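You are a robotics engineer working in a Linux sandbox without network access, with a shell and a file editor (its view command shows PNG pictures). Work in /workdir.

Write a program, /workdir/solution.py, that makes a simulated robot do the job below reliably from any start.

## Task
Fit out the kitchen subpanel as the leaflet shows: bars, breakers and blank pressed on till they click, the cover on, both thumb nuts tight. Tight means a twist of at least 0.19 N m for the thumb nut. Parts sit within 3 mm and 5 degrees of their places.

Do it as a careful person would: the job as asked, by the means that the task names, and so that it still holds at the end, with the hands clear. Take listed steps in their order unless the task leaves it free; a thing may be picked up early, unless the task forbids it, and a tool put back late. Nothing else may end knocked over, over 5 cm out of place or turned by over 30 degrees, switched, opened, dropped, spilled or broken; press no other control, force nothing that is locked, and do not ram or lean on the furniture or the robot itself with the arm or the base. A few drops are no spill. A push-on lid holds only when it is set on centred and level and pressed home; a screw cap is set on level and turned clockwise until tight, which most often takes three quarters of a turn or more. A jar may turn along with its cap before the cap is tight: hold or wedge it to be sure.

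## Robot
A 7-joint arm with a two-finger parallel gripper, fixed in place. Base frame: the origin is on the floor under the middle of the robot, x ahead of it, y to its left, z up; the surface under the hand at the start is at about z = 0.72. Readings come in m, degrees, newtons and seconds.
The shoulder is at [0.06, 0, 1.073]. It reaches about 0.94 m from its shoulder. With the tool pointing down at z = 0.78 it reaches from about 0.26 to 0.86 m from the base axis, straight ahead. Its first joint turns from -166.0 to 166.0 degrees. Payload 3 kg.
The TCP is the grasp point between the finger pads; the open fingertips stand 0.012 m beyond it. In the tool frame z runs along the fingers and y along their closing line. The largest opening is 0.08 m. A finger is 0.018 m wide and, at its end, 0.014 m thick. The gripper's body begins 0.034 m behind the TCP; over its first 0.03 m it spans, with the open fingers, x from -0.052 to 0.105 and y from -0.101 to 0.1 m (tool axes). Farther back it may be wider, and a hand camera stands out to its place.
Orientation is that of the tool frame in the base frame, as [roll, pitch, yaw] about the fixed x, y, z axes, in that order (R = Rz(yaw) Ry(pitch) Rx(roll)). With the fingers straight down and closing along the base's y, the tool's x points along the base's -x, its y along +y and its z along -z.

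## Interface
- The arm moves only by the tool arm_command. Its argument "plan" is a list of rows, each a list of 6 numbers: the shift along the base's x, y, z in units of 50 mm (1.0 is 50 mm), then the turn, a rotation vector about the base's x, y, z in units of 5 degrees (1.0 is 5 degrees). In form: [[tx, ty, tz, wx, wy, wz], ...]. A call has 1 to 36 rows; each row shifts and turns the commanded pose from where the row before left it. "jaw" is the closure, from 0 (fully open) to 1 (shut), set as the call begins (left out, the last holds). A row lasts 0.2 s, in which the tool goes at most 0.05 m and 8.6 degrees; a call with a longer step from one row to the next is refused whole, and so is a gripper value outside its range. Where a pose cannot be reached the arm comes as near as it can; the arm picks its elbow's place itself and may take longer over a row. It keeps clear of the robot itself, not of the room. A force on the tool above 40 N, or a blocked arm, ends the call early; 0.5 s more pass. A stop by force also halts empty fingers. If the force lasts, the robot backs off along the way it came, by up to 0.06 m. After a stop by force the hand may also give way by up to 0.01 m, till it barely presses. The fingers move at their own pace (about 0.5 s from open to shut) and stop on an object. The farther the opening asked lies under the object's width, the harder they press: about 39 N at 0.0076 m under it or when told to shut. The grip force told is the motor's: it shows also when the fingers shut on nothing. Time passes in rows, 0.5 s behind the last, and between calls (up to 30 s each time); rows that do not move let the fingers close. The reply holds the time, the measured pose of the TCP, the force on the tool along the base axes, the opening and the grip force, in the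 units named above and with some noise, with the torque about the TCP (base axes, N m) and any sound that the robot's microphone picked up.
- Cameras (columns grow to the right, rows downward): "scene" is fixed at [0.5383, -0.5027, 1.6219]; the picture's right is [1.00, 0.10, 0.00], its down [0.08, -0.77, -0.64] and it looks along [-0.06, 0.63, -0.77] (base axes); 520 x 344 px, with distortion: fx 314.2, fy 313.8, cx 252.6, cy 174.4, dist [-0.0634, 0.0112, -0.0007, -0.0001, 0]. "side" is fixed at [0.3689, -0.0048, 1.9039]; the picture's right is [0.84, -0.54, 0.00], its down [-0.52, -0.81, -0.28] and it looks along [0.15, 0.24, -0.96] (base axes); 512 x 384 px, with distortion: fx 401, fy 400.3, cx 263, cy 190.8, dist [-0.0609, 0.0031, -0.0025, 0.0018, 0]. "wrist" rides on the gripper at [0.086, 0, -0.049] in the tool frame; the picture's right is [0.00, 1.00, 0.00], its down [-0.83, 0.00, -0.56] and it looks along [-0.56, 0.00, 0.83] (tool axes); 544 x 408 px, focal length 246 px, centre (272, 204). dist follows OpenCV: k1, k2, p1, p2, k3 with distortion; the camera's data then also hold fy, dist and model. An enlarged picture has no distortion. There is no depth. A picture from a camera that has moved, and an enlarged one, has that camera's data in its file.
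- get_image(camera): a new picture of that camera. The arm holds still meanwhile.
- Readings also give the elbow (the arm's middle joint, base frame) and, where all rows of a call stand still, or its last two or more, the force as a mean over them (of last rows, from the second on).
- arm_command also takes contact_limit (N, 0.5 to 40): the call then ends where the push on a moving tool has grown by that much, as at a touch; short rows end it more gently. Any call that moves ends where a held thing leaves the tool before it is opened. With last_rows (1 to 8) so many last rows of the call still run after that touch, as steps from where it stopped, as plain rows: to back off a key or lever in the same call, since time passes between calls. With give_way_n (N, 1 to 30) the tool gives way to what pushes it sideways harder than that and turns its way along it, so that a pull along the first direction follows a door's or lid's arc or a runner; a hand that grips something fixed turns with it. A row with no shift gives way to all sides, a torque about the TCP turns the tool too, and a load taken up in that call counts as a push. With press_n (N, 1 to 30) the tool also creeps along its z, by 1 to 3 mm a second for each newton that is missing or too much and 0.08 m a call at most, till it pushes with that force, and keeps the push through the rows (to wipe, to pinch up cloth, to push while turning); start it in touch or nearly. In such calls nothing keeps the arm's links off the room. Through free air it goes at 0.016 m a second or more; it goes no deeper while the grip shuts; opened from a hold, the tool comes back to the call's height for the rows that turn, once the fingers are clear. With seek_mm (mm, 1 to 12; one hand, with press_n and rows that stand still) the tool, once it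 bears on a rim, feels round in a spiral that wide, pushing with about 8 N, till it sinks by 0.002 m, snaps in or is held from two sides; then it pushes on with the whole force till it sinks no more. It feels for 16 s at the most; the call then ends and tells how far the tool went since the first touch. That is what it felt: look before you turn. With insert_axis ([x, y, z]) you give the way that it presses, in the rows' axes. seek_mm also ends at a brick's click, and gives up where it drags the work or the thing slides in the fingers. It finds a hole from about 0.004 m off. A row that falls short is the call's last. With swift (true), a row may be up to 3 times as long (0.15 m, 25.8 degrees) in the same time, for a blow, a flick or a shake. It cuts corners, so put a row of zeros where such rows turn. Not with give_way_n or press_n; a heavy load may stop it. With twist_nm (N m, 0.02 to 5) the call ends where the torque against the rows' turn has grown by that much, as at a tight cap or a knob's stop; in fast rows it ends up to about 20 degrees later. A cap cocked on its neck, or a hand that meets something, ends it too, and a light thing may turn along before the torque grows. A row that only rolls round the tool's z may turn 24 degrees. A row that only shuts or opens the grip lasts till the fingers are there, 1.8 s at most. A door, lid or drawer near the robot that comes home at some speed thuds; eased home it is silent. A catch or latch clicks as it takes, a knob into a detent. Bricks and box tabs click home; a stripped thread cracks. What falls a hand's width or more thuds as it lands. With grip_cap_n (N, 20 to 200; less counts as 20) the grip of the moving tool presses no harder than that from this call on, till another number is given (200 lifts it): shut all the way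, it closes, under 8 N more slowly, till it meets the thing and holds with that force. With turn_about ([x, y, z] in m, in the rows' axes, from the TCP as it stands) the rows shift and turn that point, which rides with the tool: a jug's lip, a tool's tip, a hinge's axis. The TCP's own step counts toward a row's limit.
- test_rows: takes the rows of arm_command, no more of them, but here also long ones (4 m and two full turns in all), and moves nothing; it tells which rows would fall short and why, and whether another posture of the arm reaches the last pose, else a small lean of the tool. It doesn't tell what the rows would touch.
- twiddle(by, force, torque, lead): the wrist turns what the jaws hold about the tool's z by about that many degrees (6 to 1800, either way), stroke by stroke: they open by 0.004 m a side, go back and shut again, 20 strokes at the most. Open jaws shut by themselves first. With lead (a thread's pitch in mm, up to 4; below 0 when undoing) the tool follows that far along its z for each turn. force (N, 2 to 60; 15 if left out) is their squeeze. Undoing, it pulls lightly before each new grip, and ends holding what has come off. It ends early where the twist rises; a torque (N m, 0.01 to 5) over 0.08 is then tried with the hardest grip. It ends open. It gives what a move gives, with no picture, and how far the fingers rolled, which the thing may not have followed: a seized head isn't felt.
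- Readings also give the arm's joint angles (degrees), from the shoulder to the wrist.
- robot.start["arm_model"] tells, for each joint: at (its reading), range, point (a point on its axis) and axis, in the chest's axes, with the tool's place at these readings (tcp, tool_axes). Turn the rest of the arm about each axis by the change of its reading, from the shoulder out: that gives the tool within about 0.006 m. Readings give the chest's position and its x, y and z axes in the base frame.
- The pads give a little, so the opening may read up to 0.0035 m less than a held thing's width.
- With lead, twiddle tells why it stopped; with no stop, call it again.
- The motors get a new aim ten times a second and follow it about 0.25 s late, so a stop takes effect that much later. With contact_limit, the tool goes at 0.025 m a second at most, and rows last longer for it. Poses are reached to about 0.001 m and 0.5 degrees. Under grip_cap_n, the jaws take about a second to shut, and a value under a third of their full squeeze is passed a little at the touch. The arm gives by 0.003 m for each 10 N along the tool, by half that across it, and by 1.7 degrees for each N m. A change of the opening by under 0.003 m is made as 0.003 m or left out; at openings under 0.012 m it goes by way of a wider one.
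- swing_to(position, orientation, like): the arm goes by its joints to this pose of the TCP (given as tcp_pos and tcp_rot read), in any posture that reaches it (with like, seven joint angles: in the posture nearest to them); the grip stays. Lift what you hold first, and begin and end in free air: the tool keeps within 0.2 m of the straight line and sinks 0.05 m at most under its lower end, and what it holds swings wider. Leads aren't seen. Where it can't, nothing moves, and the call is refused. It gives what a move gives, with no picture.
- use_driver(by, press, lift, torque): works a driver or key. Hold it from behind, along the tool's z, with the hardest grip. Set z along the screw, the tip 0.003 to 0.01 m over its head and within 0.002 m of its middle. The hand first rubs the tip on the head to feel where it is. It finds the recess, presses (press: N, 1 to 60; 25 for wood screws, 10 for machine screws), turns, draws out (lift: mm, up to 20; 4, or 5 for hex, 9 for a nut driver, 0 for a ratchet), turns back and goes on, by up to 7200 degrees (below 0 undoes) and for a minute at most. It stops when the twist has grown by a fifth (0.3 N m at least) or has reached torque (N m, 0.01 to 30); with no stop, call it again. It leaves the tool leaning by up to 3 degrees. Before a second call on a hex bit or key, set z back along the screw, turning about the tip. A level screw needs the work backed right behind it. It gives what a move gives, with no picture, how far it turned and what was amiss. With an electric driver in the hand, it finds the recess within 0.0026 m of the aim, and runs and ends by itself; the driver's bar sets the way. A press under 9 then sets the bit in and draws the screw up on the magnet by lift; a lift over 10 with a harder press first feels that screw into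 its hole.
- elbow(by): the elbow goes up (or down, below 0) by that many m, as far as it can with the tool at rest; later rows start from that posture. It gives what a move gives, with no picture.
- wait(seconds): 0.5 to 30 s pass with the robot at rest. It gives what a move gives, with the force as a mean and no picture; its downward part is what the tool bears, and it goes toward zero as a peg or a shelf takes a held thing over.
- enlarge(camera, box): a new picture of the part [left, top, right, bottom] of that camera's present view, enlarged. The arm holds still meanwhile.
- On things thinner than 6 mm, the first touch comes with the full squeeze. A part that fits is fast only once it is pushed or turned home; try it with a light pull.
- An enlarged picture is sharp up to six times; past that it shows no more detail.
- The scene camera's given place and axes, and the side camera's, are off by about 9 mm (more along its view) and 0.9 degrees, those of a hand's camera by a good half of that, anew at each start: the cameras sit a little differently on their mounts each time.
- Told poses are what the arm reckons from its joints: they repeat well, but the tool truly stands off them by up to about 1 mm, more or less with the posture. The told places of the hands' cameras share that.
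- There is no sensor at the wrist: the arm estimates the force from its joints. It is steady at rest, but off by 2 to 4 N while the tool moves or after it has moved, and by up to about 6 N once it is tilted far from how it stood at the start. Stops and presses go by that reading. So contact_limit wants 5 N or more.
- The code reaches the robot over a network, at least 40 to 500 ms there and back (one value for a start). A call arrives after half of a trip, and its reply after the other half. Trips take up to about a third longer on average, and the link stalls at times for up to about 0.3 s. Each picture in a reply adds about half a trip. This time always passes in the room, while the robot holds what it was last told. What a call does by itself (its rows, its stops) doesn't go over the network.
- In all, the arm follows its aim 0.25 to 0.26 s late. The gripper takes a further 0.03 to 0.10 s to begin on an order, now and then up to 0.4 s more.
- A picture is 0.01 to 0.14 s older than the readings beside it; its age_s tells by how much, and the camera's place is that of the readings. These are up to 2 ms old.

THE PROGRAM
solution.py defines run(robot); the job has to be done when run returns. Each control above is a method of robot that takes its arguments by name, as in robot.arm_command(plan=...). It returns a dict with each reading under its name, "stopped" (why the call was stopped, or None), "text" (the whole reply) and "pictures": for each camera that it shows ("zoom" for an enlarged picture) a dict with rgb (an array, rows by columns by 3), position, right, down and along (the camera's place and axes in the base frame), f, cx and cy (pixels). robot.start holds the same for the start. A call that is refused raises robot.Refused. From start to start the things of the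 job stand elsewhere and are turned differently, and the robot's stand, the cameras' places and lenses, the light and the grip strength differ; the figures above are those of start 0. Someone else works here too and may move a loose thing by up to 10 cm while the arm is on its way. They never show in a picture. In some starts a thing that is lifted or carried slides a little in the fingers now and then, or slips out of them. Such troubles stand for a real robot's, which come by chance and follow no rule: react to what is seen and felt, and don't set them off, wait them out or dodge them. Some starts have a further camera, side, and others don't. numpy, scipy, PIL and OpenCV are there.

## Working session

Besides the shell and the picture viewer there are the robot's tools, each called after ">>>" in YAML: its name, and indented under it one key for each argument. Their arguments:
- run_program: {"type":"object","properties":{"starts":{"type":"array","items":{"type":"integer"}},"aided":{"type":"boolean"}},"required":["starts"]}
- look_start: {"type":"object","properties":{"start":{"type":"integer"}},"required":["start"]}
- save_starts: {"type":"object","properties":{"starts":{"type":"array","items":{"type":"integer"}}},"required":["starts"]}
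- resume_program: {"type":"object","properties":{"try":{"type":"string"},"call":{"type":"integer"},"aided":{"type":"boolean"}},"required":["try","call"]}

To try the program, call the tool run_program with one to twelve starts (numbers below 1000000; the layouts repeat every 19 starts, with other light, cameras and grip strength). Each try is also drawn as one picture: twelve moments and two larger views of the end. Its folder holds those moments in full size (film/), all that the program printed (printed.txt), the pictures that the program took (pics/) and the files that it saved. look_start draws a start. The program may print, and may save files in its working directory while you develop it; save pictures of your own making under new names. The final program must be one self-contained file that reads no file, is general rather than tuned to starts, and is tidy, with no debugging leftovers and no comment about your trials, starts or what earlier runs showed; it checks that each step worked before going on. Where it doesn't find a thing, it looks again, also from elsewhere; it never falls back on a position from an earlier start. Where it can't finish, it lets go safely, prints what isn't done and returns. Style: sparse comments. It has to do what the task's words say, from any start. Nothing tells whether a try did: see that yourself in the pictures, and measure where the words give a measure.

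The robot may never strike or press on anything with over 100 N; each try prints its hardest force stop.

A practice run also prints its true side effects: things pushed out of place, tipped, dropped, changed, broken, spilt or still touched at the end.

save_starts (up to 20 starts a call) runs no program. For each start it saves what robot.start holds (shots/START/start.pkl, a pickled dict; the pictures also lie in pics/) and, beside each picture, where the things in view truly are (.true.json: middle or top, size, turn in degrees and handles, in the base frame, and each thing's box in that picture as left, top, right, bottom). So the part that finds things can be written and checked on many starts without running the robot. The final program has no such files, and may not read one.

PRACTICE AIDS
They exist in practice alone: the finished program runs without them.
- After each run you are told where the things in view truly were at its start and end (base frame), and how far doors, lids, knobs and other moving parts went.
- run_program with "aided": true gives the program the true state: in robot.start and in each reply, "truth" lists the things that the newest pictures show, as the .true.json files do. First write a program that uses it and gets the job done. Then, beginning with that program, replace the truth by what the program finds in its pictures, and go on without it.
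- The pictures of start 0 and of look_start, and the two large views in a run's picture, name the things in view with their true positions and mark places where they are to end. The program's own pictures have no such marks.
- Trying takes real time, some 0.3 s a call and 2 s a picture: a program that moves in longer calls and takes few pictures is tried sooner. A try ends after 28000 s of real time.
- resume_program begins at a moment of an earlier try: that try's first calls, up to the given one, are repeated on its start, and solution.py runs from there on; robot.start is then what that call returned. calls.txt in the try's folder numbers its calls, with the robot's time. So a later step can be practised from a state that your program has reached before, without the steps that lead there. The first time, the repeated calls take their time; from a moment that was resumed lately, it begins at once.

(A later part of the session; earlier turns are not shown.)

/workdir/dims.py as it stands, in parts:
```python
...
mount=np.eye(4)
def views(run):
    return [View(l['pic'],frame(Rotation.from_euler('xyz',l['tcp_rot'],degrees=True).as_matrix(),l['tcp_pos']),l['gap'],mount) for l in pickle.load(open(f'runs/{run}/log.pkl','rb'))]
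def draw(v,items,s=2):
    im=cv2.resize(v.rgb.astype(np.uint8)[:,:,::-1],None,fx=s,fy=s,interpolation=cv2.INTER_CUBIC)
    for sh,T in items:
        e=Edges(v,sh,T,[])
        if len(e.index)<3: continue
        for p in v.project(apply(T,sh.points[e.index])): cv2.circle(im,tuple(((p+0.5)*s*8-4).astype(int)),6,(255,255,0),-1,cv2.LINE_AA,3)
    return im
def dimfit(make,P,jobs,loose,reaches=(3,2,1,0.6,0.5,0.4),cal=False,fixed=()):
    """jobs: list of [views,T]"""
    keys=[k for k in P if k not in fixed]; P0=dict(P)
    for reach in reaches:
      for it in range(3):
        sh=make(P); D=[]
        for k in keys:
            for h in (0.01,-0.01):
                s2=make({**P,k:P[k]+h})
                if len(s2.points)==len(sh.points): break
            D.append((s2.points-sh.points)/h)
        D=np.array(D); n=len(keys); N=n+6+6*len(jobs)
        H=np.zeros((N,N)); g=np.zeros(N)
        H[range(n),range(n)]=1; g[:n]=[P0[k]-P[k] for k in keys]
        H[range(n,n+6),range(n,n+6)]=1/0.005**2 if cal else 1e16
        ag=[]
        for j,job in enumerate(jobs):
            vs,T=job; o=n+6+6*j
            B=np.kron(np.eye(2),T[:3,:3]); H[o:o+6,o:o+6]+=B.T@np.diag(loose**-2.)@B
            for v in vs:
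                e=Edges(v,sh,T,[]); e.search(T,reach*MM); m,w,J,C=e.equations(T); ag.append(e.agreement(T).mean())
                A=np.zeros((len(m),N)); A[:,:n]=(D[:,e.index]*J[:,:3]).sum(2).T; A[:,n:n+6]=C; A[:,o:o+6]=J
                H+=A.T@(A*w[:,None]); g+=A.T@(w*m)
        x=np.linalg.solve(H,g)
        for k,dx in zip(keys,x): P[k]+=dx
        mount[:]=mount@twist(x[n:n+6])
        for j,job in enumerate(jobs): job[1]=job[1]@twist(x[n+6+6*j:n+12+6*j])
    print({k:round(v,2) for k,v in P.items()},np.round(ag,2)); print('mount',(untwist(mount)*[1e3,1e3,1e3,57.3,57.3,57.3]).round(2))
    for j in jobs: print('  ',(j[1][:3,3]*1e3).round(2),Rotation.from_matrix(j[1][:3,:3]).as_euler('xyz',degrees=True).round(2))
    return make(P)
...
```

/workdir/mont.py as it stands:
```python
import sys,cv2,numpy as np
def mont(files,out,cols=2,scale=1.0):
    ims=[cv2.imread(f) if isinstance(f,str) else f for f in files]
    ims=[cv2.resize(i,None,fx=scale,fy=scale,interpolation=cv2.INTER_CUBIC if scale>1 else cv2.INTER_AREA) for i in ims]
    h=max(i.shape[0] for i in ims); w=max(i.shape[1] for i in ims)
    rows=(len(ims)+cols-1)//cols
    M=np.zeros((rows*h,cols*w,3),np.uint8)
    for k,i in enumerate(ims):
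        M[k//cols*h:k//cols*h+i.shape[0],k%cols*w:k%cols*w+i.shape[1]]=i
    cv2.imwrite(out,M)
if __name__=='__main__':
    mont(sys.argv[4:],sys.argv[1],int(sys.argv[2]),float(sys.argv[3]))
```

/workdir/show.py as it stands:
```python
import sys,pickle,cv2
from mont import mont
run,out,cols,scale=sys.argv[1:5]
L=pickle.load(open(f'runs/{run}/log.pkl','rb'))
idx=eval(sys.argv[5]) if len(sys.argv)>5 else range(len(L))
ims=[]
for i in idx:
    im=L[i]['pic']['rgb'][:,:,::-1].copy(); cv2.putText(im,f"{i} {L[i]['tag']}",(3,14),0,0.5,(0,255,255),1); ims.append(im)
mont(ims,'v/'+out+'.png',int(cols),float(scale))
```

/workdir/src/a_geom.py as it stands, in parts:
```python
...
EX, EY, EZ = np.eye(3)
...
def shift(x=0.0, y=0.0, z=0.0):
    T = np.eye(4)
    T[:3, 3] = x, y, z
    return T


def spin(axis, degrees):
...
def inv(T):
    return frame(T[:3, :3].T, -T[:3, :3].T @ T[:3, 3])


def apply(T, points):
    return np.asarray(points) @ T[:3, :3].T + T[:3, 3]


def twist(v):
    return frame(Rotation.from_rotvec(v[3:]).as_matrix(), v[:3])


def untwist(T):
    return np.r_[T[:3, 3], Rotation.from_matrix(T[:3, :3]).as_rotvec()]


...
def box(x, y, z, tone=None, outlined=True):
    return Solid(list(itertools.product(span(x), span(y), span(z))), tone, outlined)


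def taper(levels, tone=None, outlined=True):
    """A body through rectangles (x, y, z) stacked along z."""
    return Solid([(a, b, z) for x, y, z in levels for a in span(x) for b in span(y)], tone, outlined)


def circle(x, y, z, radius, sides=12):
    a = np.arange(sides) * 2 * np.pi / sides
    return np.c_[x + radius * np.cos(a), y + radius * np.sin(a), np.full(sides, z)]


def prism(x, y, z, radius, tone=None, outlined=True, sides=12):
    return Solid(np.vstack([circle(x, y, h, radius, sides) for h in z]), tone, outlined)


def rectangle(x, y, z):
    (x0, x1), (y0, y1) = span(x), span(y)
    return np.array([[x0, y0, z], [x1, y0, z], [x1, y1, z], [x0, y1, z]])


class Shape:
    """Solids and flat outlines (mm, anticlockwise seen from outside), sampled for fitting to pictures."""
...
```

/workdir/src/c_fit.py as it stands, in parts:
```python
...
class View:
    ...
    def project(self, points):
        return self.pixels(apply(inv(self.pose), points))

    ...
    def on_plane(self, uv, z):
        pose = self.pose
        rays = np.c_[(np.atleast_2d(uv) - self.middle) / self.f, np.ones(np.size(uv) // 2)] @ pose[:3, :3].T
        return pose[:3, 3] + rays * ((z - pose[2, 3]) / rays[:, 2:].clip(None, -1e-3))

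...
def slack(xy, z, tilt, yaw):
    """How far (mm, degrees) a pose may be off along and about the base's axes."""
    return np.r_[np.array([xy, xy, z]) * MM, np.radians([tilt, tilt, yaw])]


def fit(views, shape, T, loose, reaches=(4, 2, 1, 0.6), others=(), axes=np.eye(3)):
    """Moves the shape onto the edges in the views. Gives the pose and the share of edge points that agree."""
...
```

>>> run_program:
  starts: [0]

```text
start 0: the program ran to its end; ended at 74 s after 45 calls; force stops 0; side effects: none; picture: runs/008_start0/film.png
truly, at the start (base frame, m): subpanel cover middle [0.798, 0.002, 0.737], turned -57.0 degrees; neutral bar middle [0.277, 0.646, 0.728], turned -178.0 degrees; ground bar middle [0.174, 0.471, 0.728], turned -140.0 degrees; double breaker middle [0.545, 0.647, 0.745], turned -55.0 degrees; red breaker middle [0.62, 0.386, 0.754], turned 37.0 degrees; blue breaker middle [0.455, 0.519, 0.732], turned 157.0 degrees; yellow breaker middle [0.375, 0.183, 0.732], turned -106.0 degrees; yellow breaker middle [0.573, 0.489, 0.732], turned 165.0 degrees; red breaker middle [0.133, 0.593, 0.732], turned 142.0 degrees; blue breaker middle [0.256, 0.349, 0.732], turned -147.0 degrees; thumb nut middle [0.188, 0.385, 0.728], turned 110.0 degrees; thumb nut middle [0.53, 0.075, 0.728], turned -146.0 degrees; filler blank middle [0.368, 0.381, 0.732], turned 126.0 degrees
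truly, at the end (base frame, m): subpanel cover middle [0.798, 0.002, 0.737], turned -57.0 degrees; neutral bar middle [0.277, 0.646, 0.728], turned -178.0 degrees; ground bar middle [0.174, 0.471, 0.728], turned -140.0 degrees; double breaker middle [0.545, 0.647, 0.745], turned -55.0 degrees; red breaker middle [0.62, 0.386, 0.754], turned 37.0 degrees; blue breaker middle [0.455, 0.519, 0.732], turned 157.0 degrees; yellow breaker middle [0.375, 0.183, 0.732], turned -106.0 degrees; yellow breaker middle [0.573, 0.489, 0.732], turned 165.0 degrees; red breaker middle [0.133, 0.593, 0.732], turned 142.0 degrees; blue breaker middle [0.256, 0.349, 0.732], turned -147.0 degrees; thumb nut middle [0.188, 0.385, 0.728], turned 110.0 degrees; thumb nut middle [0.53, 0.075, 0.728], turned -146.0 degrees; filler blank middle [0.368, 0.381, 0.732], turned 126.0 degrees
short [0.6944 0.168  0.8649] [0.5448 0.2599 0.8653] approached as far as the arm can: row 12 (row 12: joint 2, 7 at its end (1 is at the shoulder); short by 0.007 m and 4.0 degrees)
joints allow a turn about the tool's z of: [0.0, -330.0]
chest position: [-0.0001, -0.0001, 1.0729]
chest axes: [[1.0, 0.0001, 0.0], [-0.0001, 1.0, 0.0], [0.0, 0.0, 1.0]]
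short [0.5116 0.2926 0.9509] [0.5224 0.2826 0.9509] proached as far as the arm can: row 20 (row 20: joint 2, 7 at its end (1 is at the shoulder); short by 0.002 m and 7.0 degrees)
joints allow a turn about the tool's z of: [330.0, 0.0]
chest position: [-0.0001, 0.0, 1.0729]
chest axes: [[1.0, -0.0001, 0.0], [0.0001, 1.0, -0.0001], [0.0, 0.0001, 1.0]]
short [0.4523 0.1674 0.9117] [0.521  0.2825 0.9512] of reach, approached as far as the arm can: row 1 (row 1: joint 2, 7 at its end (1 is at the shoulder); short by 0.008 m and 7.0 degrees)
joints allow a turn about the tool's z of: [330.0, 0.0]
chest position: [-0.0001, -0.0001, 1.0729]
chest axes: [[1.0, 0.0, 0.0], [0.0, 1.0, 0.0], [0.0, 0.0, 1.0]]
short [0.3554 0.3093 0.8269] [0.5195 0.2833 0.9513] of reach, approached as far as the arm can: row 1 (row 1: joint 2, 7 at its end (1 is at the shoulder); short by 0.009 m and 8.0 degrees)
joints allow a turn about the tool's z of: [330.0, 0.0]
chest position: [-0.0001, -0.0001, 1.0729]
chest axes: [[1.0, 0.0, 0.0], [0.0, 1.0, 0.0], [0.0, 0.0, 1.0]]
```

```bash
cd /workdir; python3 show.py 008_start0 a 4 0.85 "[0,1,2,3,4,5,8,9,14,15,16,17,18,19,20,21]"
```

```text
(no output)
```

View /workdir/v/a.png

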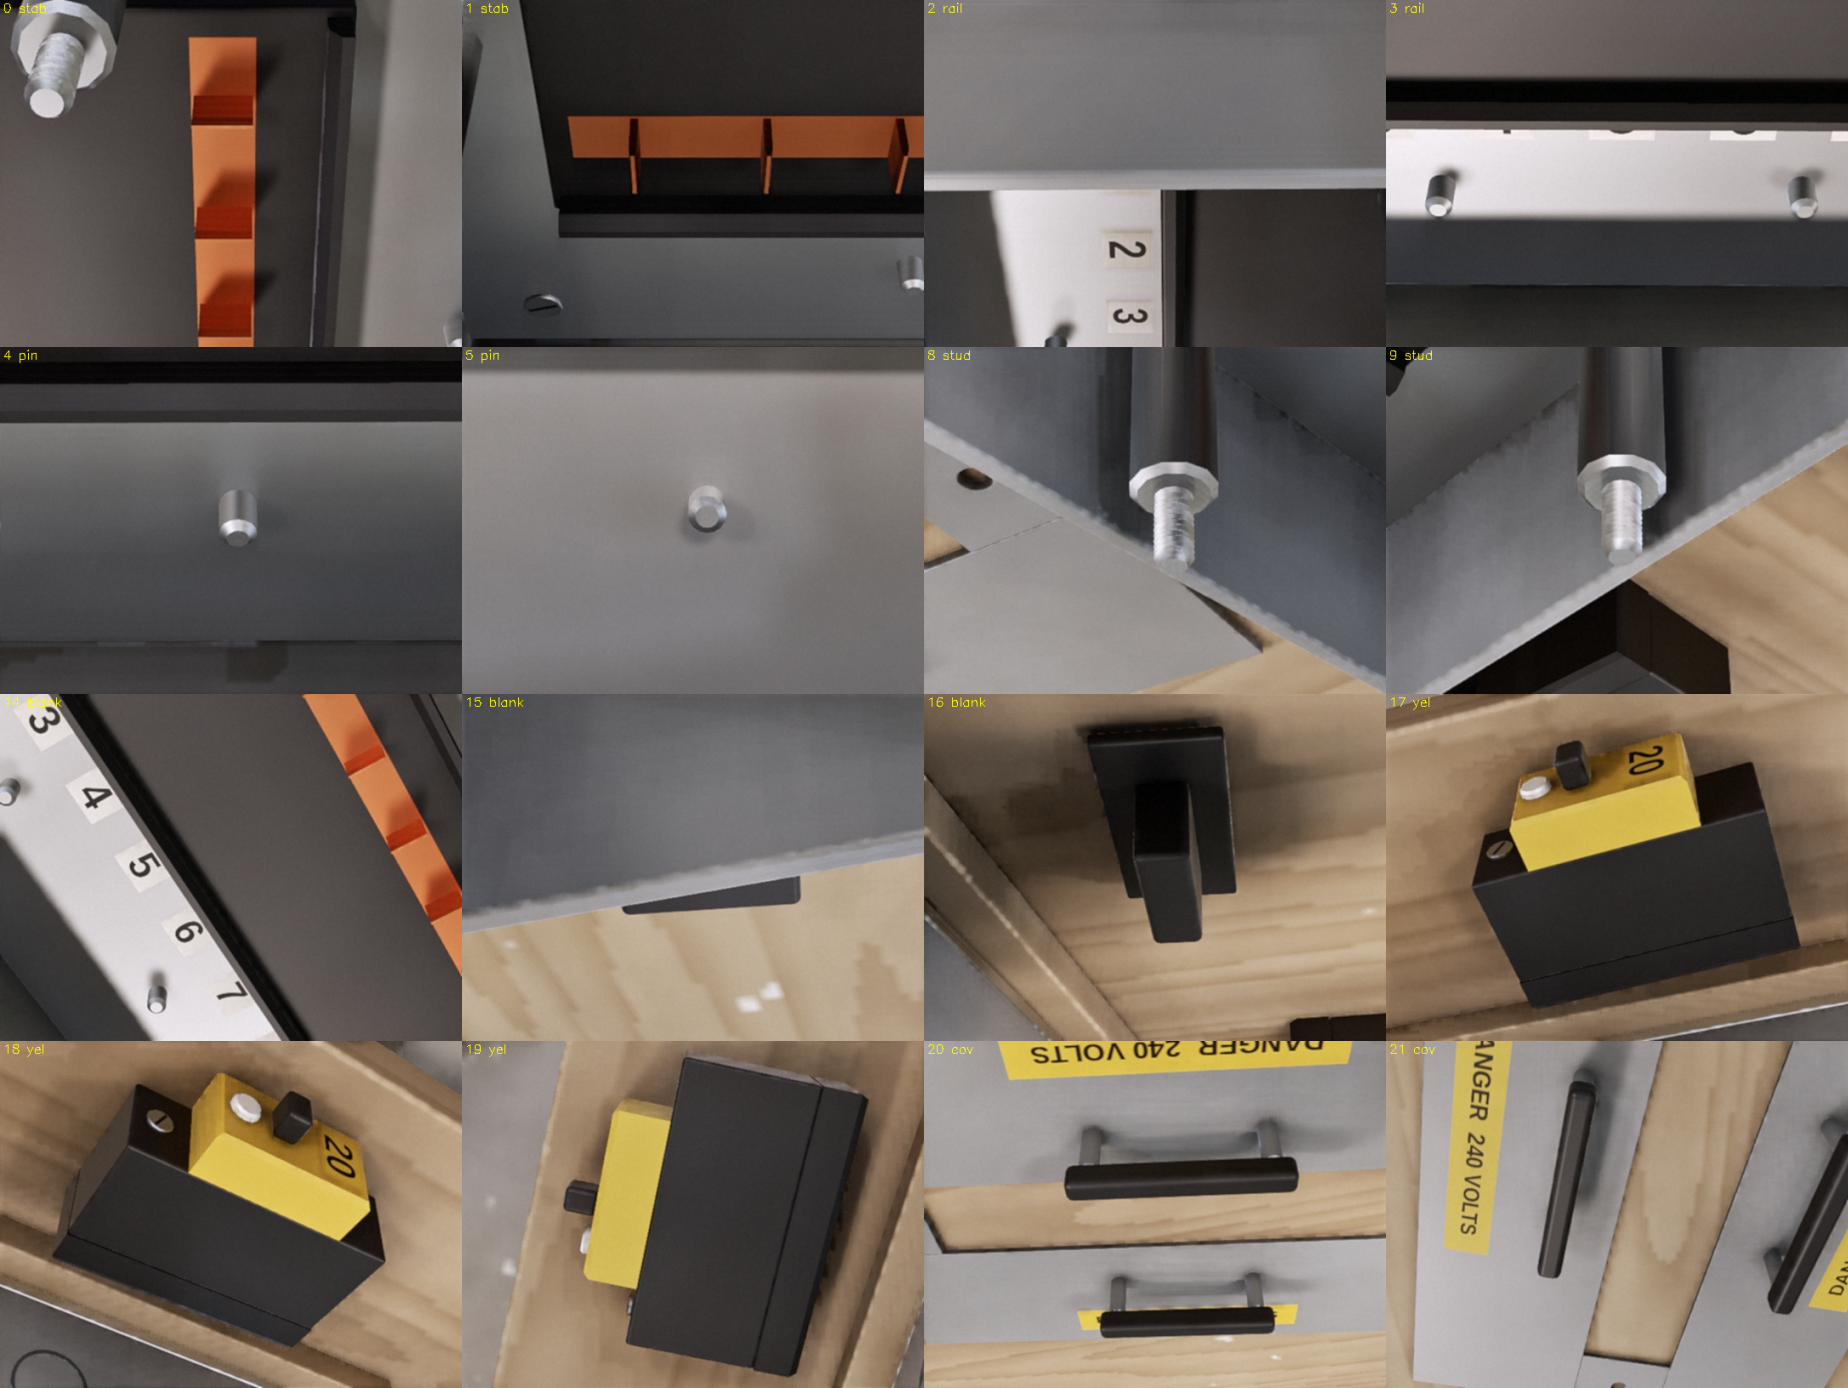

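```bash
cd /workdir; cat > dims2.py <<'E'
exec(open('dims.py').read().split("if __name__")[0])
m0,TP=pickle.load(open('cal0.pkl','rb')); mount[:]=m0
V=views('004_start0'); W=views('008_start0'); C=views('005_start0')
def panel2(p):
    g=lambda k:p[k]
    X,Y,t,H,F=g('X'),g('Y'),g('t'),g('H'),g('F')
    S=[box(X,(-Y,-Y+t),(F,H),outlined=False),box(X,(Y-t,Y),(F,H),outlined=False),box((-X,-X+t),Y,(F,H),outlined=False),box((X-t,X),Y,(F,H),outlined=False)]
    S+=[box(g('kx'),g('ky'),(F,g('kz')),outlined=False)]
    S+=[box(g('kx'),(g('ky')-2,g('ky')),(F,g('rz'))),box(g('kx'),(-g('ky'),-g('ky')+2),(F,g('rz')))]
    S+=[prism(s*g('sx'),0,(F,g('pz')),g('pr')) for s in(-1,1)]+[prism(s*g('sx'),0,(g('pz')-1,g('sz')),g('sr')) for s in(-1,1)]
    S+=[prism(a*g('nx'),b*g('ny'),(F,g('nz')),g('nr')) for a in(-1,1) for b in(-1,1)]
    S+=[box((i*g('pitch')-g('st'),i*g('pitch')+g('st')),(g('sy0'),g('sy1')),(g('kz'),g('stz'))) for i in range(-4,5)]
    M=[rectangle(X,Y,H),rectangle(X-t,Y-t,H),rectangle(g('cx'),(g('cy0'),g('cy1')),g('cz'))]
    M+=[rectangle((i*g('pitch')-g('lw'),i*g('pitch')+g('lw')),(g('ly0'),g('ly1')),F+.2) for i in range(-4,5)]
    return Shape(S,M,step=2)
P=dict(X=155,Y=110,t=4,H=66,F=13,kx=121.3,ky=43.6,kz=18.4,rz=22,sx=138,pz=64.5,pr=7,sz=78,sr=3,nx=40,ny=72,nz=19,nr=3,pitch=25.8,st=0.8,sy0=13.6,sy1=26.4,stz=27.5,cx=116.4,cy0=13.7,cy1=26.7,cz=19,lw=7.2,ly0=-58.3,ly1=-44.5)
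sh=dimfit(panel2,P,[[V[2:9]+W[:15],TP]],slack(10,0.01,0.01,5),cal=True,reaches=(2,1,.6,.4))
def breaker(p):
    w,l,c=p['w'],p['l'],p['c']
    return Shape([box(w,l,(0,p['h'])),taper([(p['nw'],p['nl'],p['h']-1),(p['nw'],p['nl'],p['nh']-c),(p['nw']-c,p['nl']-c,p['nh'])]),box(p['tw'],(p['t0'],p['t1']),(p['nh']-1,p['th']))],step=1)
def place(sh,c,yaw,rests,vs):
    best=None
    for r in rests:
        for a in (0,90,180,270):
            T=shift(*c)@spin(EZ,yaw+a)@r@shift(*-sh.centre)
            T,q=fit(vs,sh,T,slack(5,1,.3,4),reaches=(3,2,1))
            if best is None or q>best[1]: best=T,q,a
    print('placed',best[1:]); return [vs,best[0]]
B=dict(w=12.6,l=38,h=45,nw=12.6,nl=23,nh=61,c=1.3,tw=4.5,t0=-9,t1=-2,th=69)
sh=breaker(B); side=[spin(EY,90),spin(EY,-90)]
jobs=[place(sh,[.62,.386,.7545],37,[np.eye(4)],V[6:9]),place(sh,[.256,.349,.7326],-147,side,V[12:15]),place(sh,[.375,.183,.7326],-106,side,W[17:20])]
sh=dimfit(breaker,B,jobs,slack(10,10,.1,5),reaches=(2,1,.6,.4)); ims=[draw(j[0][k],[(sh,j[1])]) for j,k in zip(jobs,(1,0,1))]
B.update(w=25.5,nw=25.5,tw=17.5); sh=breaker(B)
jobs=[place(sh,[.545,.647,.7455],-55,side,V[9:12])]; sh=dimfit(breaker,B,jobs,slack(10,10,.1,5),reaches=(2,1,.6,.4)); ims+=[draw(V[10],[(sh,jobs[0][1])])]
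def bar(p):
    M=[circle(s*p['hx'],0,0,p['hr'])[::-1] for s in(-1,1)]
    for i in range(-4,5):
        c=circle(i*p['pitch'],p['wz'],0,p['wr'],8)
        M+=[np.c_[c[:,0],np.full(8,-p['mw']),c[:,1]],np.c_[c[:,0],np.full(8,p['mw']),c[:,1]][::-1]]
    return Shape([box(p['l'],p['w'],(0,p['h'])),box(p['ml'],p['mw'],(p['h']-1,p['mh']))],M,step=1)
B=dict(l=55,w=8,h=8,ml=52,mw=6,mh=19.5,hx=40,hr=3.4,pitch=11,wz=13.5,wr=1.9); sh=bar(B)
jobs=[place(sh,[.277,.646,.728],-178,[spin(EX,99)],V[15:18]),place(sh,[.174,.471,.728],-140,[spin(EX,99)],V[18:21])]
sh=dimfit(bar,B,jobs,slack(10,10,3,5),reaches=(2,1,.6,.4)); ims+=[draw(j[0][0],[(sh,j[1])]) for j in jobs]
def blank(p): return Shape([box(p['pw'],p['pl'],(0,p['z0']+.5)),box(p['w'],p['l'],(p['z0'],p['z1'])),box(p['rw'],p['rl'],(p['z1']-.5,p['h']))],step=1)
B=dict(pw=11.5,pl=22.5,z0=5,w=12,l=28,z1=7.5,rw=5,rl=17,h=23.5); sh=blank(B)
jobs=[place(sh,[.368,.381,.732],126,[np.eye(4)],V[21:24]+[W[16]])]; sh=dimfit(blank,B,jobs,slack(10,.1,.1,5),reaches=(2,1,.6,.4)); ims+=[draw(V[23],[(sh,jobs[0][1])])]
def nut(p): return Shape([prism(0,0,(0,p['h']),p['r'])],[circle(0,0,p['h'],p['hr'])],step=1)
B=dict(h=16,r=13.5,hr=3.3); sh=nut(B); jobs=[[V[24:27],shift(.188,.385,.72)@spin(EZ,110)]]; sh=dimfit(nut,B,jobs,slack(10,2,.1,15),reaches=(2,1,.6,.4)); ims+=[draw(V[25],[(sh,jobs[0][1])])]
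def cover(p):
    t=p['t']; S=[box(p['hl'],(s*p['hy']-p['hw'],s*p['hy']+p['hw']),(p['h0'],p['h1'])) for s in(-1,1)]+[prism(a*p['px'],s*p['hy'],(t,p['h0']+1),p['pr']) for s in(-1,1) for a in(-1,1)]
    M=[rectangle(p['X'],p['Y'],t),rectangle(p['wx'],p['wy'],t)]+[circle(s*p['hx'],0,t,p['hr']) for s in(-1,1)]+[rectangle(p['lx'],(s*p['ly']-p['lw'],s*p['ly']+p['lw']),t) for s in(-1,1)]
    return Shape(S,M,step=2)
B=dict(t=2.5,X=155,Y=110,wx=117,wy=24,hx=138,hr=4,lx=60,ly=83,lw=10,hl=42,hy=48,hw=4.5,h0=24,h1=35,px=35,pr=4); sh=cover(B)
jobs=[[C[:3]+W[20:22],shift(.798,.002,.72)@spin(EZ,-57)]]; sh=dimfit(cover,B,jobs,slack(10,.1,.1,5),reaches=(6,4,3,2,1,.6)); ims+=[draw(W[20],[(sh,jobs[0][1])])]
mont(ims,'v/a.png',3,0.55)
E
sed -i 's/{k:round(v,2) for/{k:round(float(v),2) for/' dims.py; python3 dims2.py
```

```text
{'X': 154.64, 'Y': 109.85, 't': 3.94, 'H': 65.57, 'F': 13.31, 'kx': 120.94, 'ky': 43.59, 'kz': 18.38, 'rz': 21.57, 'sx': 137.94, 'pz': 63.92, 'pr': 7.02, 'sz': 78.15, 'sr': 2.49, 'nx': 40.02, 'ny': 72.0, 'nz': 19.35, 'nr': 3.09, 'pitch': 25.76, 'st': 0.38, 'sy0': 13.5, 'sy1': 26.5, 'stz': 27.63, 'cx': 116.1, 'cy0': 13.72, 'cy1': 26.56, 'cz': 18.69, 'lw': 7.23, 'ly0': -58.23, 'ly1': -44.45} [0.78 0.71 0.74 0.71 0.53 1.   0.85 0.71 0.65 0.33 0.4  0.22 0.95 0.74
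 0.7  0.77 0.8  0.61 0.71 0.74 0.62 0.6 ]
mount [-0.44 -0.4  -0.5  -0.75 -0.42  0.09]
   [544.22 260.41 720.31] [-6.000e-02 -1.000e-02 -4.488e+01]
placed (np.float64(0.5890937019969278), 0)
placed (np.float64(0.1400800457404231), 0)
placed (np.float64(0.18022864828513785), 0)
{'w': 12.46, 'l': 37.68, 'h': 45.08, 'nw': 12.29, 'nl': 22.58, 'nh': 60.75, 'c': 0.89, 'tw': 4.71, 't0': -8.4, 't1': -1.41, 'th': 68.66} [0.84 0.52 0.79 0.18 0.15 0.12 0.18 0.21 0.17]
mount [-0.44 -0.4  -0.5  -0.75 -0.42  0.09]
   [619.58 384.48 718.54] [-0.05 -0.05 37.01]
   [285.21 367.43 732.33] [178.51  89.91  31.57]
   [384.09 216.12 732.93] [142.62  89.8   36.74]
placed (np.float64(0.15430427720628045), 0)
{'w': 25.03, 'l': 37.5, 'h': 44.89, 'nw': 24.82, 'nl': 22.72, 'nh': 61.16, 'c': 0.34, 'tw': 17.4, 't0': -8.34, 't1': -0.57, 'th': 68.93} [0.26 0.21 0.19]
mount [-0.44 -0.4  -0.5  -0.75 -0.42  0.09]
   [525.29 674.52 746.18] [139.97  89.69  85.86]
placed (np.float64(0.553012048192771), 0)
placed (np.float64(0.7286742034943474), 0)
{'l': 54.77, 'w': 7.67, 'h': 8.94, 'ml': 51.63, 'mw': 5.86, 'mh': 20.6, 'hx': 39.92, 'hr': 3.63, 'pitch': 10.98, 'wz': 13.99, 'wr': 1.88} [0.99 0.99 0.79 0.88 0.99 0.99]
mount [-0.44 -0.4  -0.5  -0.75 -0.42  0.09]
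   [278.51 635.1  727.52] [ 1.0025e+02  1.1000e-01 -1.7782e+02]
   [180.77 462.45 727.71] [ 9.9660e+01 -1.1000e-01 -1.4007e+02]
placed (np.float64(0.5688536409516943), 0)Traceback (most recent call last):
  File "/workdir/dims2.py", line 46, in <module>
    jobs=[place(sh,[.368,.381,.732],126,[np.eye(4)],V[21:24]+[W[16]])]; sh=dimfit(blank,B,jobs,slack(10,.1,.1,5),reaches=(2,1,.6,.4)); ims+=[draw(V[23],[(sh,jobs[0][1])])]
                                                                           ~~~~~~^^^^^^^^^^^^^^^^^^^^^^^^^^^^^^^^^^^^^^^^^^^^^^^^^^^^
  File "<string>", line 27, in dimfit
ValueError: operands could not be broadcast together with shapes (868,3) (864,3) 
```

View /workdir/v/a.png

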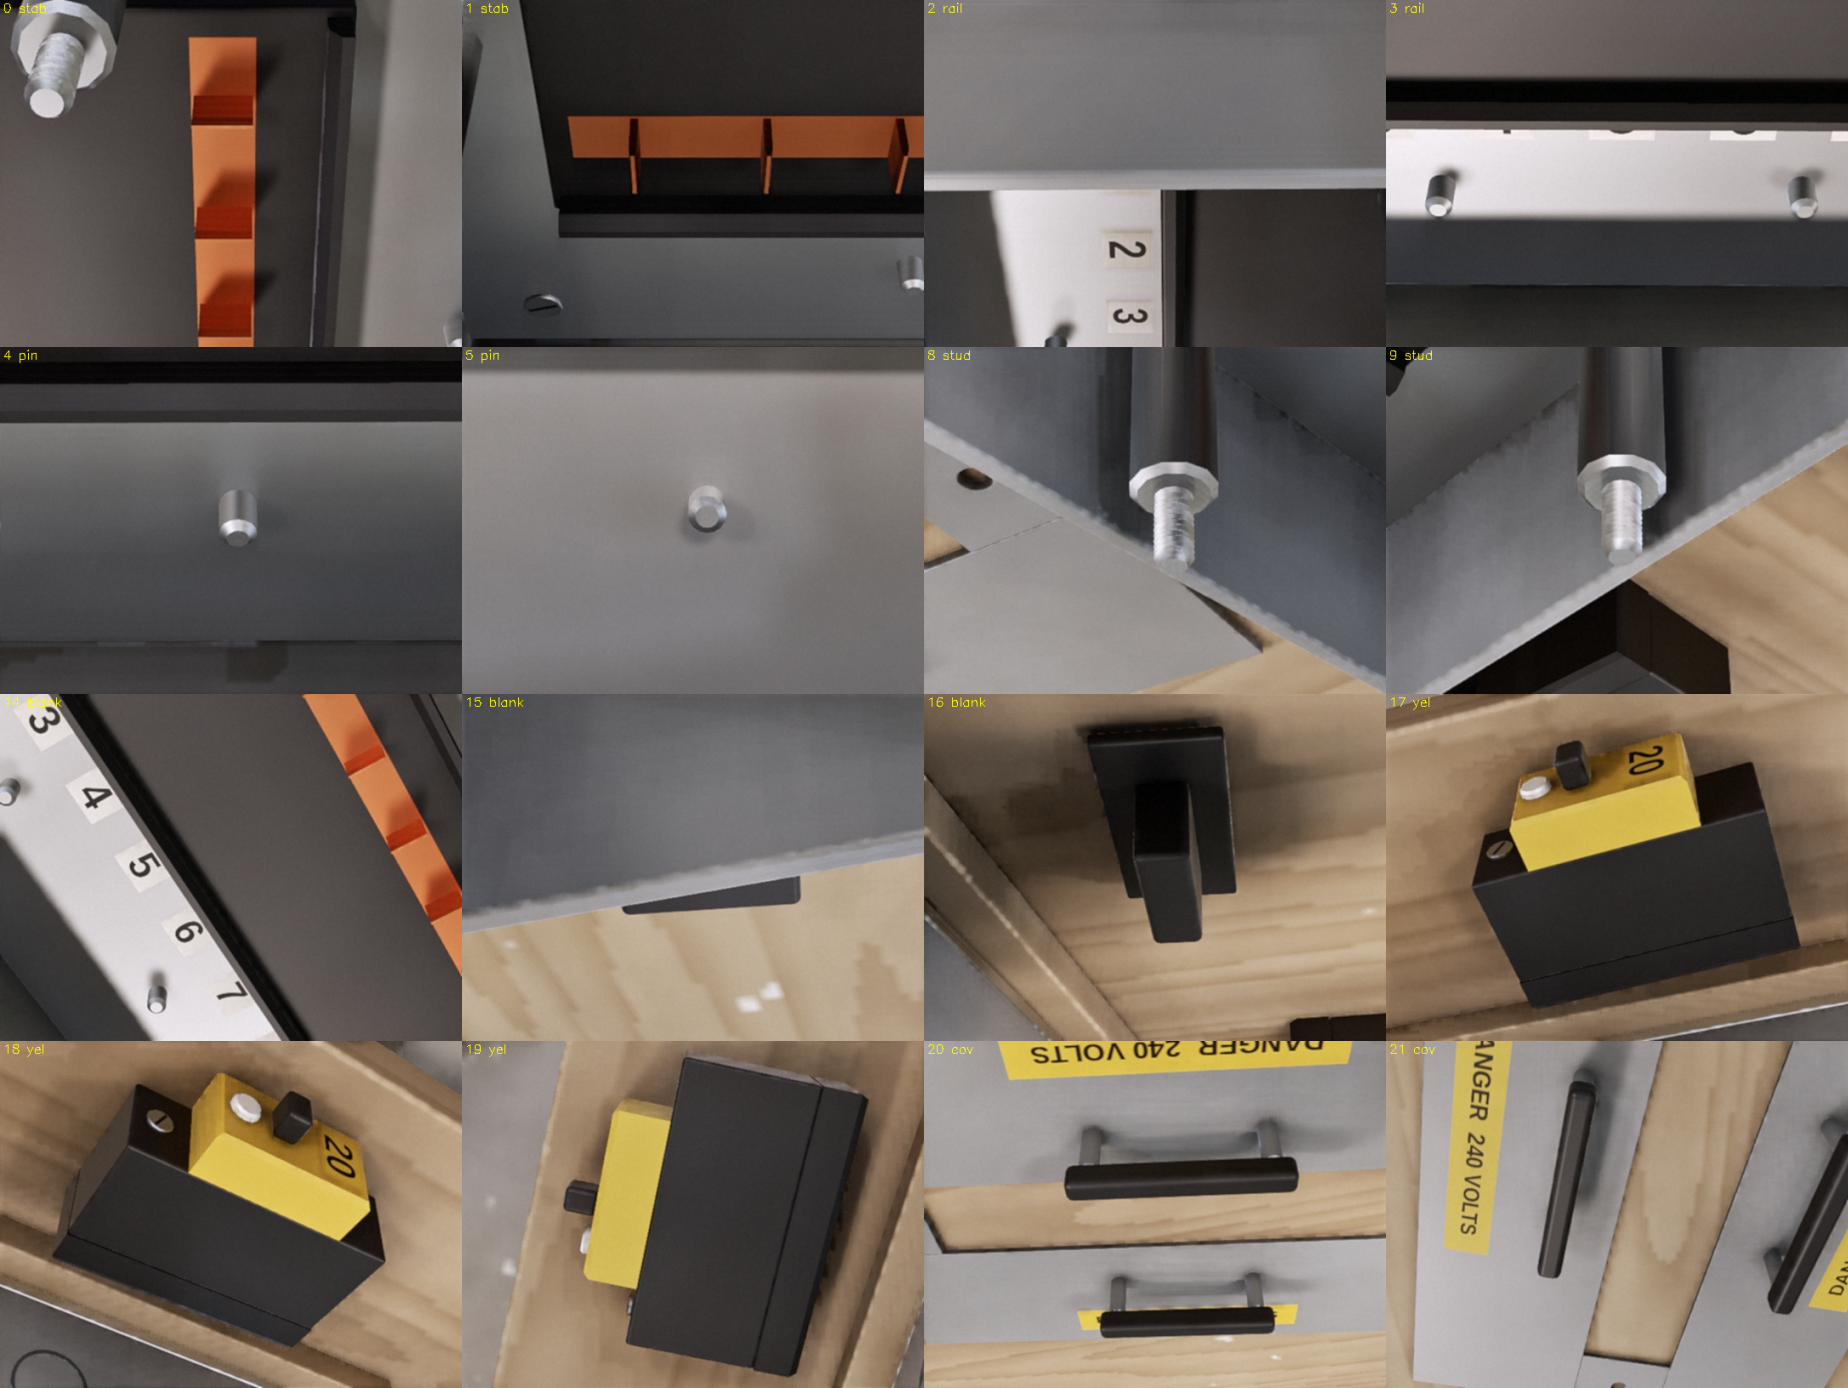

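```bash
cd /workdir; python3 - <<'E'
s=open('dims.py').read()
s=s.replace("N=n+6+6*len(jobs)","NV=sum(len(j[0]) for j in jobs); N0=n+6+6*len(jobs); N=N0+6*NV; iv=0")
s=s.replace("A[:,o:o+6]=J\n","A[:,o:o+6]=J; q=N0+6*iv; iv+=1; A[:,q:q+6]=C\n                v.t0=getattr(v,'t0',v.told); pr=np.diag(slack(.6,.6,.1,.1)**-2.)*30; H[q:q+6,q:q+6]+=pr; g[q:q+6]-=pr@untwist(inv(v.t0)@v.told)\n")
s=s.replace("        for j,job in enumerate(jobs): job[1]=","        for iv,v in enumerate(v for j in jobs for v in j[0]): v.told=v.told@twist(x[N0+6*iv:N0+6*iv+6])\n        for j,job in enumerate(jobs): job[1]=")
s=s.replace("P0=dict(P)","P0=dict(P)\n    for k in keys: P[k]+=np.random.uniform(-.05,.05)")
s=s.replace("(0.01,-0.01)","(0.004,-0.004)")
s=s.replace("    for j in jobs: print('  ',","    if cal: print(np.array([untwist(inv(v.t0)@v.told)*[1e3,1e3,1e3,57.3,57.3,57.3] for j in jobs for v in j[0]]).std(0).round(2))\n    for j in jobs: print('  ',")
open('dims.py','w').write(s)
s=open('dims2.py').read()
s=s.replace("for a in (0,90,180,270):","for a in (range(0,360,10) if len(rests)>1 else (0,180)):")
open('dims2.py','w').write(s)
E
rm v/a.png; python3 dims2.py
```

```text
{'X': 154.59, 'Y': 109.69, 't': 3.99, 'H': 66.22, 'F': 14.02, 'kx': 121.07, 'ky': 43.68, 'kz': 18.78, 'rz': 22.89, 'sx': 137.73, 'pz': 64.91, 'pr': 7.04, 'sz': 78.59, 'sr': 2.83, 'nx': 39.92, 'ny': 71.88, 'nz': 20.58, 'nr': 3.1, 'pitch': 25.74, 'st': 0.21, 'sy0': 13.5, 'sy1': 26.34, 'stz': 28.34, 'cx': 116.09, 'cy0': 13.61, 'cy1': 26.33, 'cz': 20.2, 'lw': 7.12, 'ly0': -57.97, 'ly1': -43.84} [0.77 0.73 0.75 0.74 0.59 1.   0.71 0.72 0.6  0.76 0.42 0.25 0.64 0.95
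 0.93 0.9  0.95 0.72 0.79 0.77 0.78 0.88]
mount [-0.35  0.57 -0.85 -0.65 -0.44  0.33]
[0.1  0.15 0.12 0.02 0.01 0.01]
   [544.24 260.46 720.32] [-1.500e-01  2.000e-02 -4.511e+01]
placed (np.float64(0.5684615384615385), 0)
placed (np.float64(0.5573870573870574), 150)
placed (np.float64(0.36988110964332893), 150)
{'w': 12.21, 'l': 37.6, 'h': 45.36, 'nw': 12.37, 'nl': 21.99, 'nh': 59.58, 'c': 1.03, 'tw': 4.46, 't0': -7.57, 't1': -1.34, 'th': 67.99} [0.97 0.65 0.9  0.85 0.87 0.8  0.76 0.76 0.74]
mount [-0.35  0.57 -0.85 -0.65 -0.44  0.33]
   [619.18 384.32 719.07] [ 0.06  0.39 36.74]
   [290.29 352.66 730.81] [-32.63 -89.61  39.61]
   [398.   207.66 731.5 ] [ 83.36 -89.74 -35.77]
placed (np.float64(0.8189386056191468), 150)
{'w': 24.76, 'l': 37.73, 'h': 45.3, 'nw': 25.17, 'nl': 22.06, 'nh': 59.8, 'c': 1.59, 'tw': 17.11, 't0': -7.45, 't1': -1.34, 'th': 68.27} [0.89 0.79 0.94]
mount [-0.35  0.57 -0.85 -0.65 -0.44  0.33]
   [540.03 679.46 743.53] [ 64.17 -89.81  35.44]
placed (np.float64(0.6246987951807229), 0)
placed (np.float64(0.7826310380267215), 0)
{'l': 54.67, 'w': 7.68, 'h': 8.98, 'ml': 51.5, 'mw': 5.72, 'mh': 20.65, 'hx': 39.88, 'hr': 3.63, 'pitch': 10.98, 'wz': 14.08, 'wr': 1.86} [0.98 0.99 0.9  0.88 0.99 0.98]
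mount [-0.35  0.57 -0.85 -0.65 -0.44  0.33]
   [278.39 634.98 728.63] [ 9.9830e+01 -1.0000e-01 -1.7799e+02]
   [180.66 462.42 728.38] [  99.65   -0.16 -140.28]
placed (np.float64(0.7440860215053764), 0)
{'pw': 10.77, 'pl': 22.35, 'z0': 3.84, 'w': 11.68, 'l': 27.73, 'z1': 6.48, 'rw': 4.86, 'rl': 16.57, 'h': 23.06} [0.95 0.94 0.96 0.97]
mount [-0.35  0.57 -0.85 -0.65 -0.44  0.33]
   [367.68 380.81 718.47] [9.0000e-02 6.2000e-01 1.2544e+02]
{'h': 14.35, 'r': 13.5, 'hr': 3.17} [0.87 0.94 0.88]
mount [-0.35  0.57 -0.85 -0.65 -0.44  0.33]
   [187.68 384.96 721.03] [  0.49  -0.2  109.89]
{'t': 1.66, 'X': 154.27, 'Y': 109.34, 'wx': 116.95, 'wy': 23.71, 'hx': 137.64, 'hr': 3.98, 'lx': 59.86, 'ly': 84.34, 'lw': 6.49, 'hl': 40.7, 'hy': 49.78, 'hw': 4.16, 'h0': 23.07, 'h1': 35.74, 'px': 33.82, 'pr': 3.89} [0.88 0.9  0.94 0.6  0.8 ]
mount [-0.35  0.57 -0.85 -0.65 -0.44  0.33]
   [ 7.9684e+02 -1.9000e-01  7.1986e+02] [-2.000e-01 -1.000e-02 -5.734e+01]
```

```bash
cd /workdir; cat > tri2.py <<'E'
exec(open('dims.py').read().split("if __name__")[0])
from scipy.optimize import least_squares
m0,TP=pickle.load(open('cal0.pkl','rb')); mount[:]=m0
V=views('006_start0'); off={5:(1196,449),6:(0,898),7:(598,898)}
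P={'br':{5:(1354,628),6:(196,1147),7:(803,1051)},'bl':{5:(1543,646),6:(312,1091),7:(941,1131)},'tl':{5:(1540,783),6:(359,1224),7:(906,1249)},'tr':{5:(1327,772),6:(219,1257),7:(724,1200)}}
X={}
for n,o in P.items():
    r=least_squares(lambda x:np.concatenate([V[i].project(x)-(np.array(uv)-off[i])/1.1 for i,uv in o.items()]),[.7,.5,.8]); X[n]=r.x; print(n,r.x.round(3),apply(inv(TP),r.x).round(3),r.fun.round(1))
print([np.linalg.norm(X[a]-X[b]).round(3) for a,b in(('br','bl'),('tr','tl'),('bl','tl'),('br','tr'))])
for i,uv in ((5,(1245,696)),(5,(1692,697)),(6,(575,1015)),(6,(351,1133)),(7,(766,1099))): print(apply(inv(TP),V[i].on_plane((np.array(uv)-off[i])/1.1,.72)).round(3))
# pole
import json
for s in range(19):
    d=pickle.load(open(f'shots/{s}/start.pkl','rb')); print(s,d['joint angles'],d['elbow'])
E
python3 tri2.py; python3 - <<'E'
import pickle,cv2
from mont import mont
ims=[]
for s in (1,2,3,4,12,13,14,15,17,18):
    d=pickle.load(open(f'/workdir/shots/{s}/start.pkl','rb'))
    im=d['pictures']['side']['rgb'][:,:,::-1].copy(); cv2.putText(im,str(s),(5,20),0,0.7,(0,255,255),2); ims.append(im)
mont(ims,'/workdir/v/a.png',5,0.7)
E
```

```text
br [0.873 0.285 0.721] [0.216 0.249 0.001] [ 1.1 -1.8  0.6  3.3 -0.1 -0.6]
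bl [0.624 0.62  0.716] [-0.196  0.312 -0.004] [-1.4 -0.4 -1.1 -3.5 -1.5  4.5]
tl [0.735 0.711 0.984] [-0.181  0.455  0.265] [-1.2  0.2  0.4 -0.8  0.8  0.7]
tr [0.991 0.373 0.985] [0.239 0.394 0.265] [ 1.2 -0.5 -1.   0.2 -0.6  0.3]
[np.float64(0.418), np.float64(0.424), np.float64(0.305), np.float64(0.302)]
[[ 0.655  0.518 -0.   ]]
[[-0.655  0.513  0.001]]
[[-0.644  0.518  0.001]]
[[-0.159  0.508  0.   ]]
[[ 0.241  0.431 -0.   ]]
0 [53.8, -4.3, 0.3, 123.1, -0.1, 61.3, 54.2] [0.094, 0.0469, 1.3941]
1 [3.9, -18.1, -25.2, 134.6, -8.6, 62.2, -16.1] [0.0352, -0.0372, 1.397]
2 [57.2, -4.0, 0.7, 125.9, 0.1, 58.2, 57.8] [0.092, 0.051, 1.3939]
3 [-53.4, -34.3, -2.9, 154.0, -1.9, 60.2, -54.9] [-0.009, 0.0861, 1.3801]
4 [57.5, -2.1, 0.0, 125.4, 0.0, 56.8, 57.6] [0.098, 0.0603, 1.392]
5 [70.0, -2.2, 0.8, 119.9, 0.0, 62.3, 70.8] [0.0828, 0.066, 1.3923]
6 [75.4, -6.6, 1.2, 134.1, 0.1, 52.5, 76.4] [0.07, 0.0451, 1.3959]
7 [25.3, -16.0, 1.0, 134.3, 0.4, 61.8, 26.2] [0.0519, -0.0019, 1.399]
8 [72.9, -9.3, 11.1, 129.6, 2.1, 59.5, 82.8] [0.053, 0.0318, 1.398]
9 [49.2, -0.8, 0.5, 128.9, 0.0, 51.9, 49.7] [0.1111, 0.06, 1.39]
10 [70.5, -5.0, 1.3, 128.8, 0.1, 56.2, 71.7] [0.0759, 0.0519, 1.3949]
11 [71.9, -9.7, 14.2, 130.6, 2.8, 58.8, 84.6] [0.049, 0.0311, 1.3978]
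12 [32.9, -22.1, 0.4, 141.9, 0.2, 60.3, 33.2] [0.024, -0.0229, 1.3971]
13 [2.6, -11.4, 0.4, 134.3, 0.1, 57.0, 2.9] [0.0779, 0.0011, 1.399]
14 [-0.8, -17.1, -14.9, 133.0, -4.8, 63.6, -12.9] [0.043, -0.0209, 1.398]
15 [57.5, -2.9, 0.0, 124.3, 0.0, 58.7, 57.6] [0.096, 0.0561, 1.3931]
16 [84.2, 0.0, 3.0, 126.7, 0.0, 53.2, 87.2] [0.064, 0.082, 1.3889]
17 [0.1, -42.5, -10.3, 155.9, -7.6, 66.4, -4.5] [-0.0942, -0.015, 1.3609]
18 [52.8, -0.4, 0.2, 128.4, 0.0, 51.9, 53.1] [0.108, 0.064, 1.3901]
```

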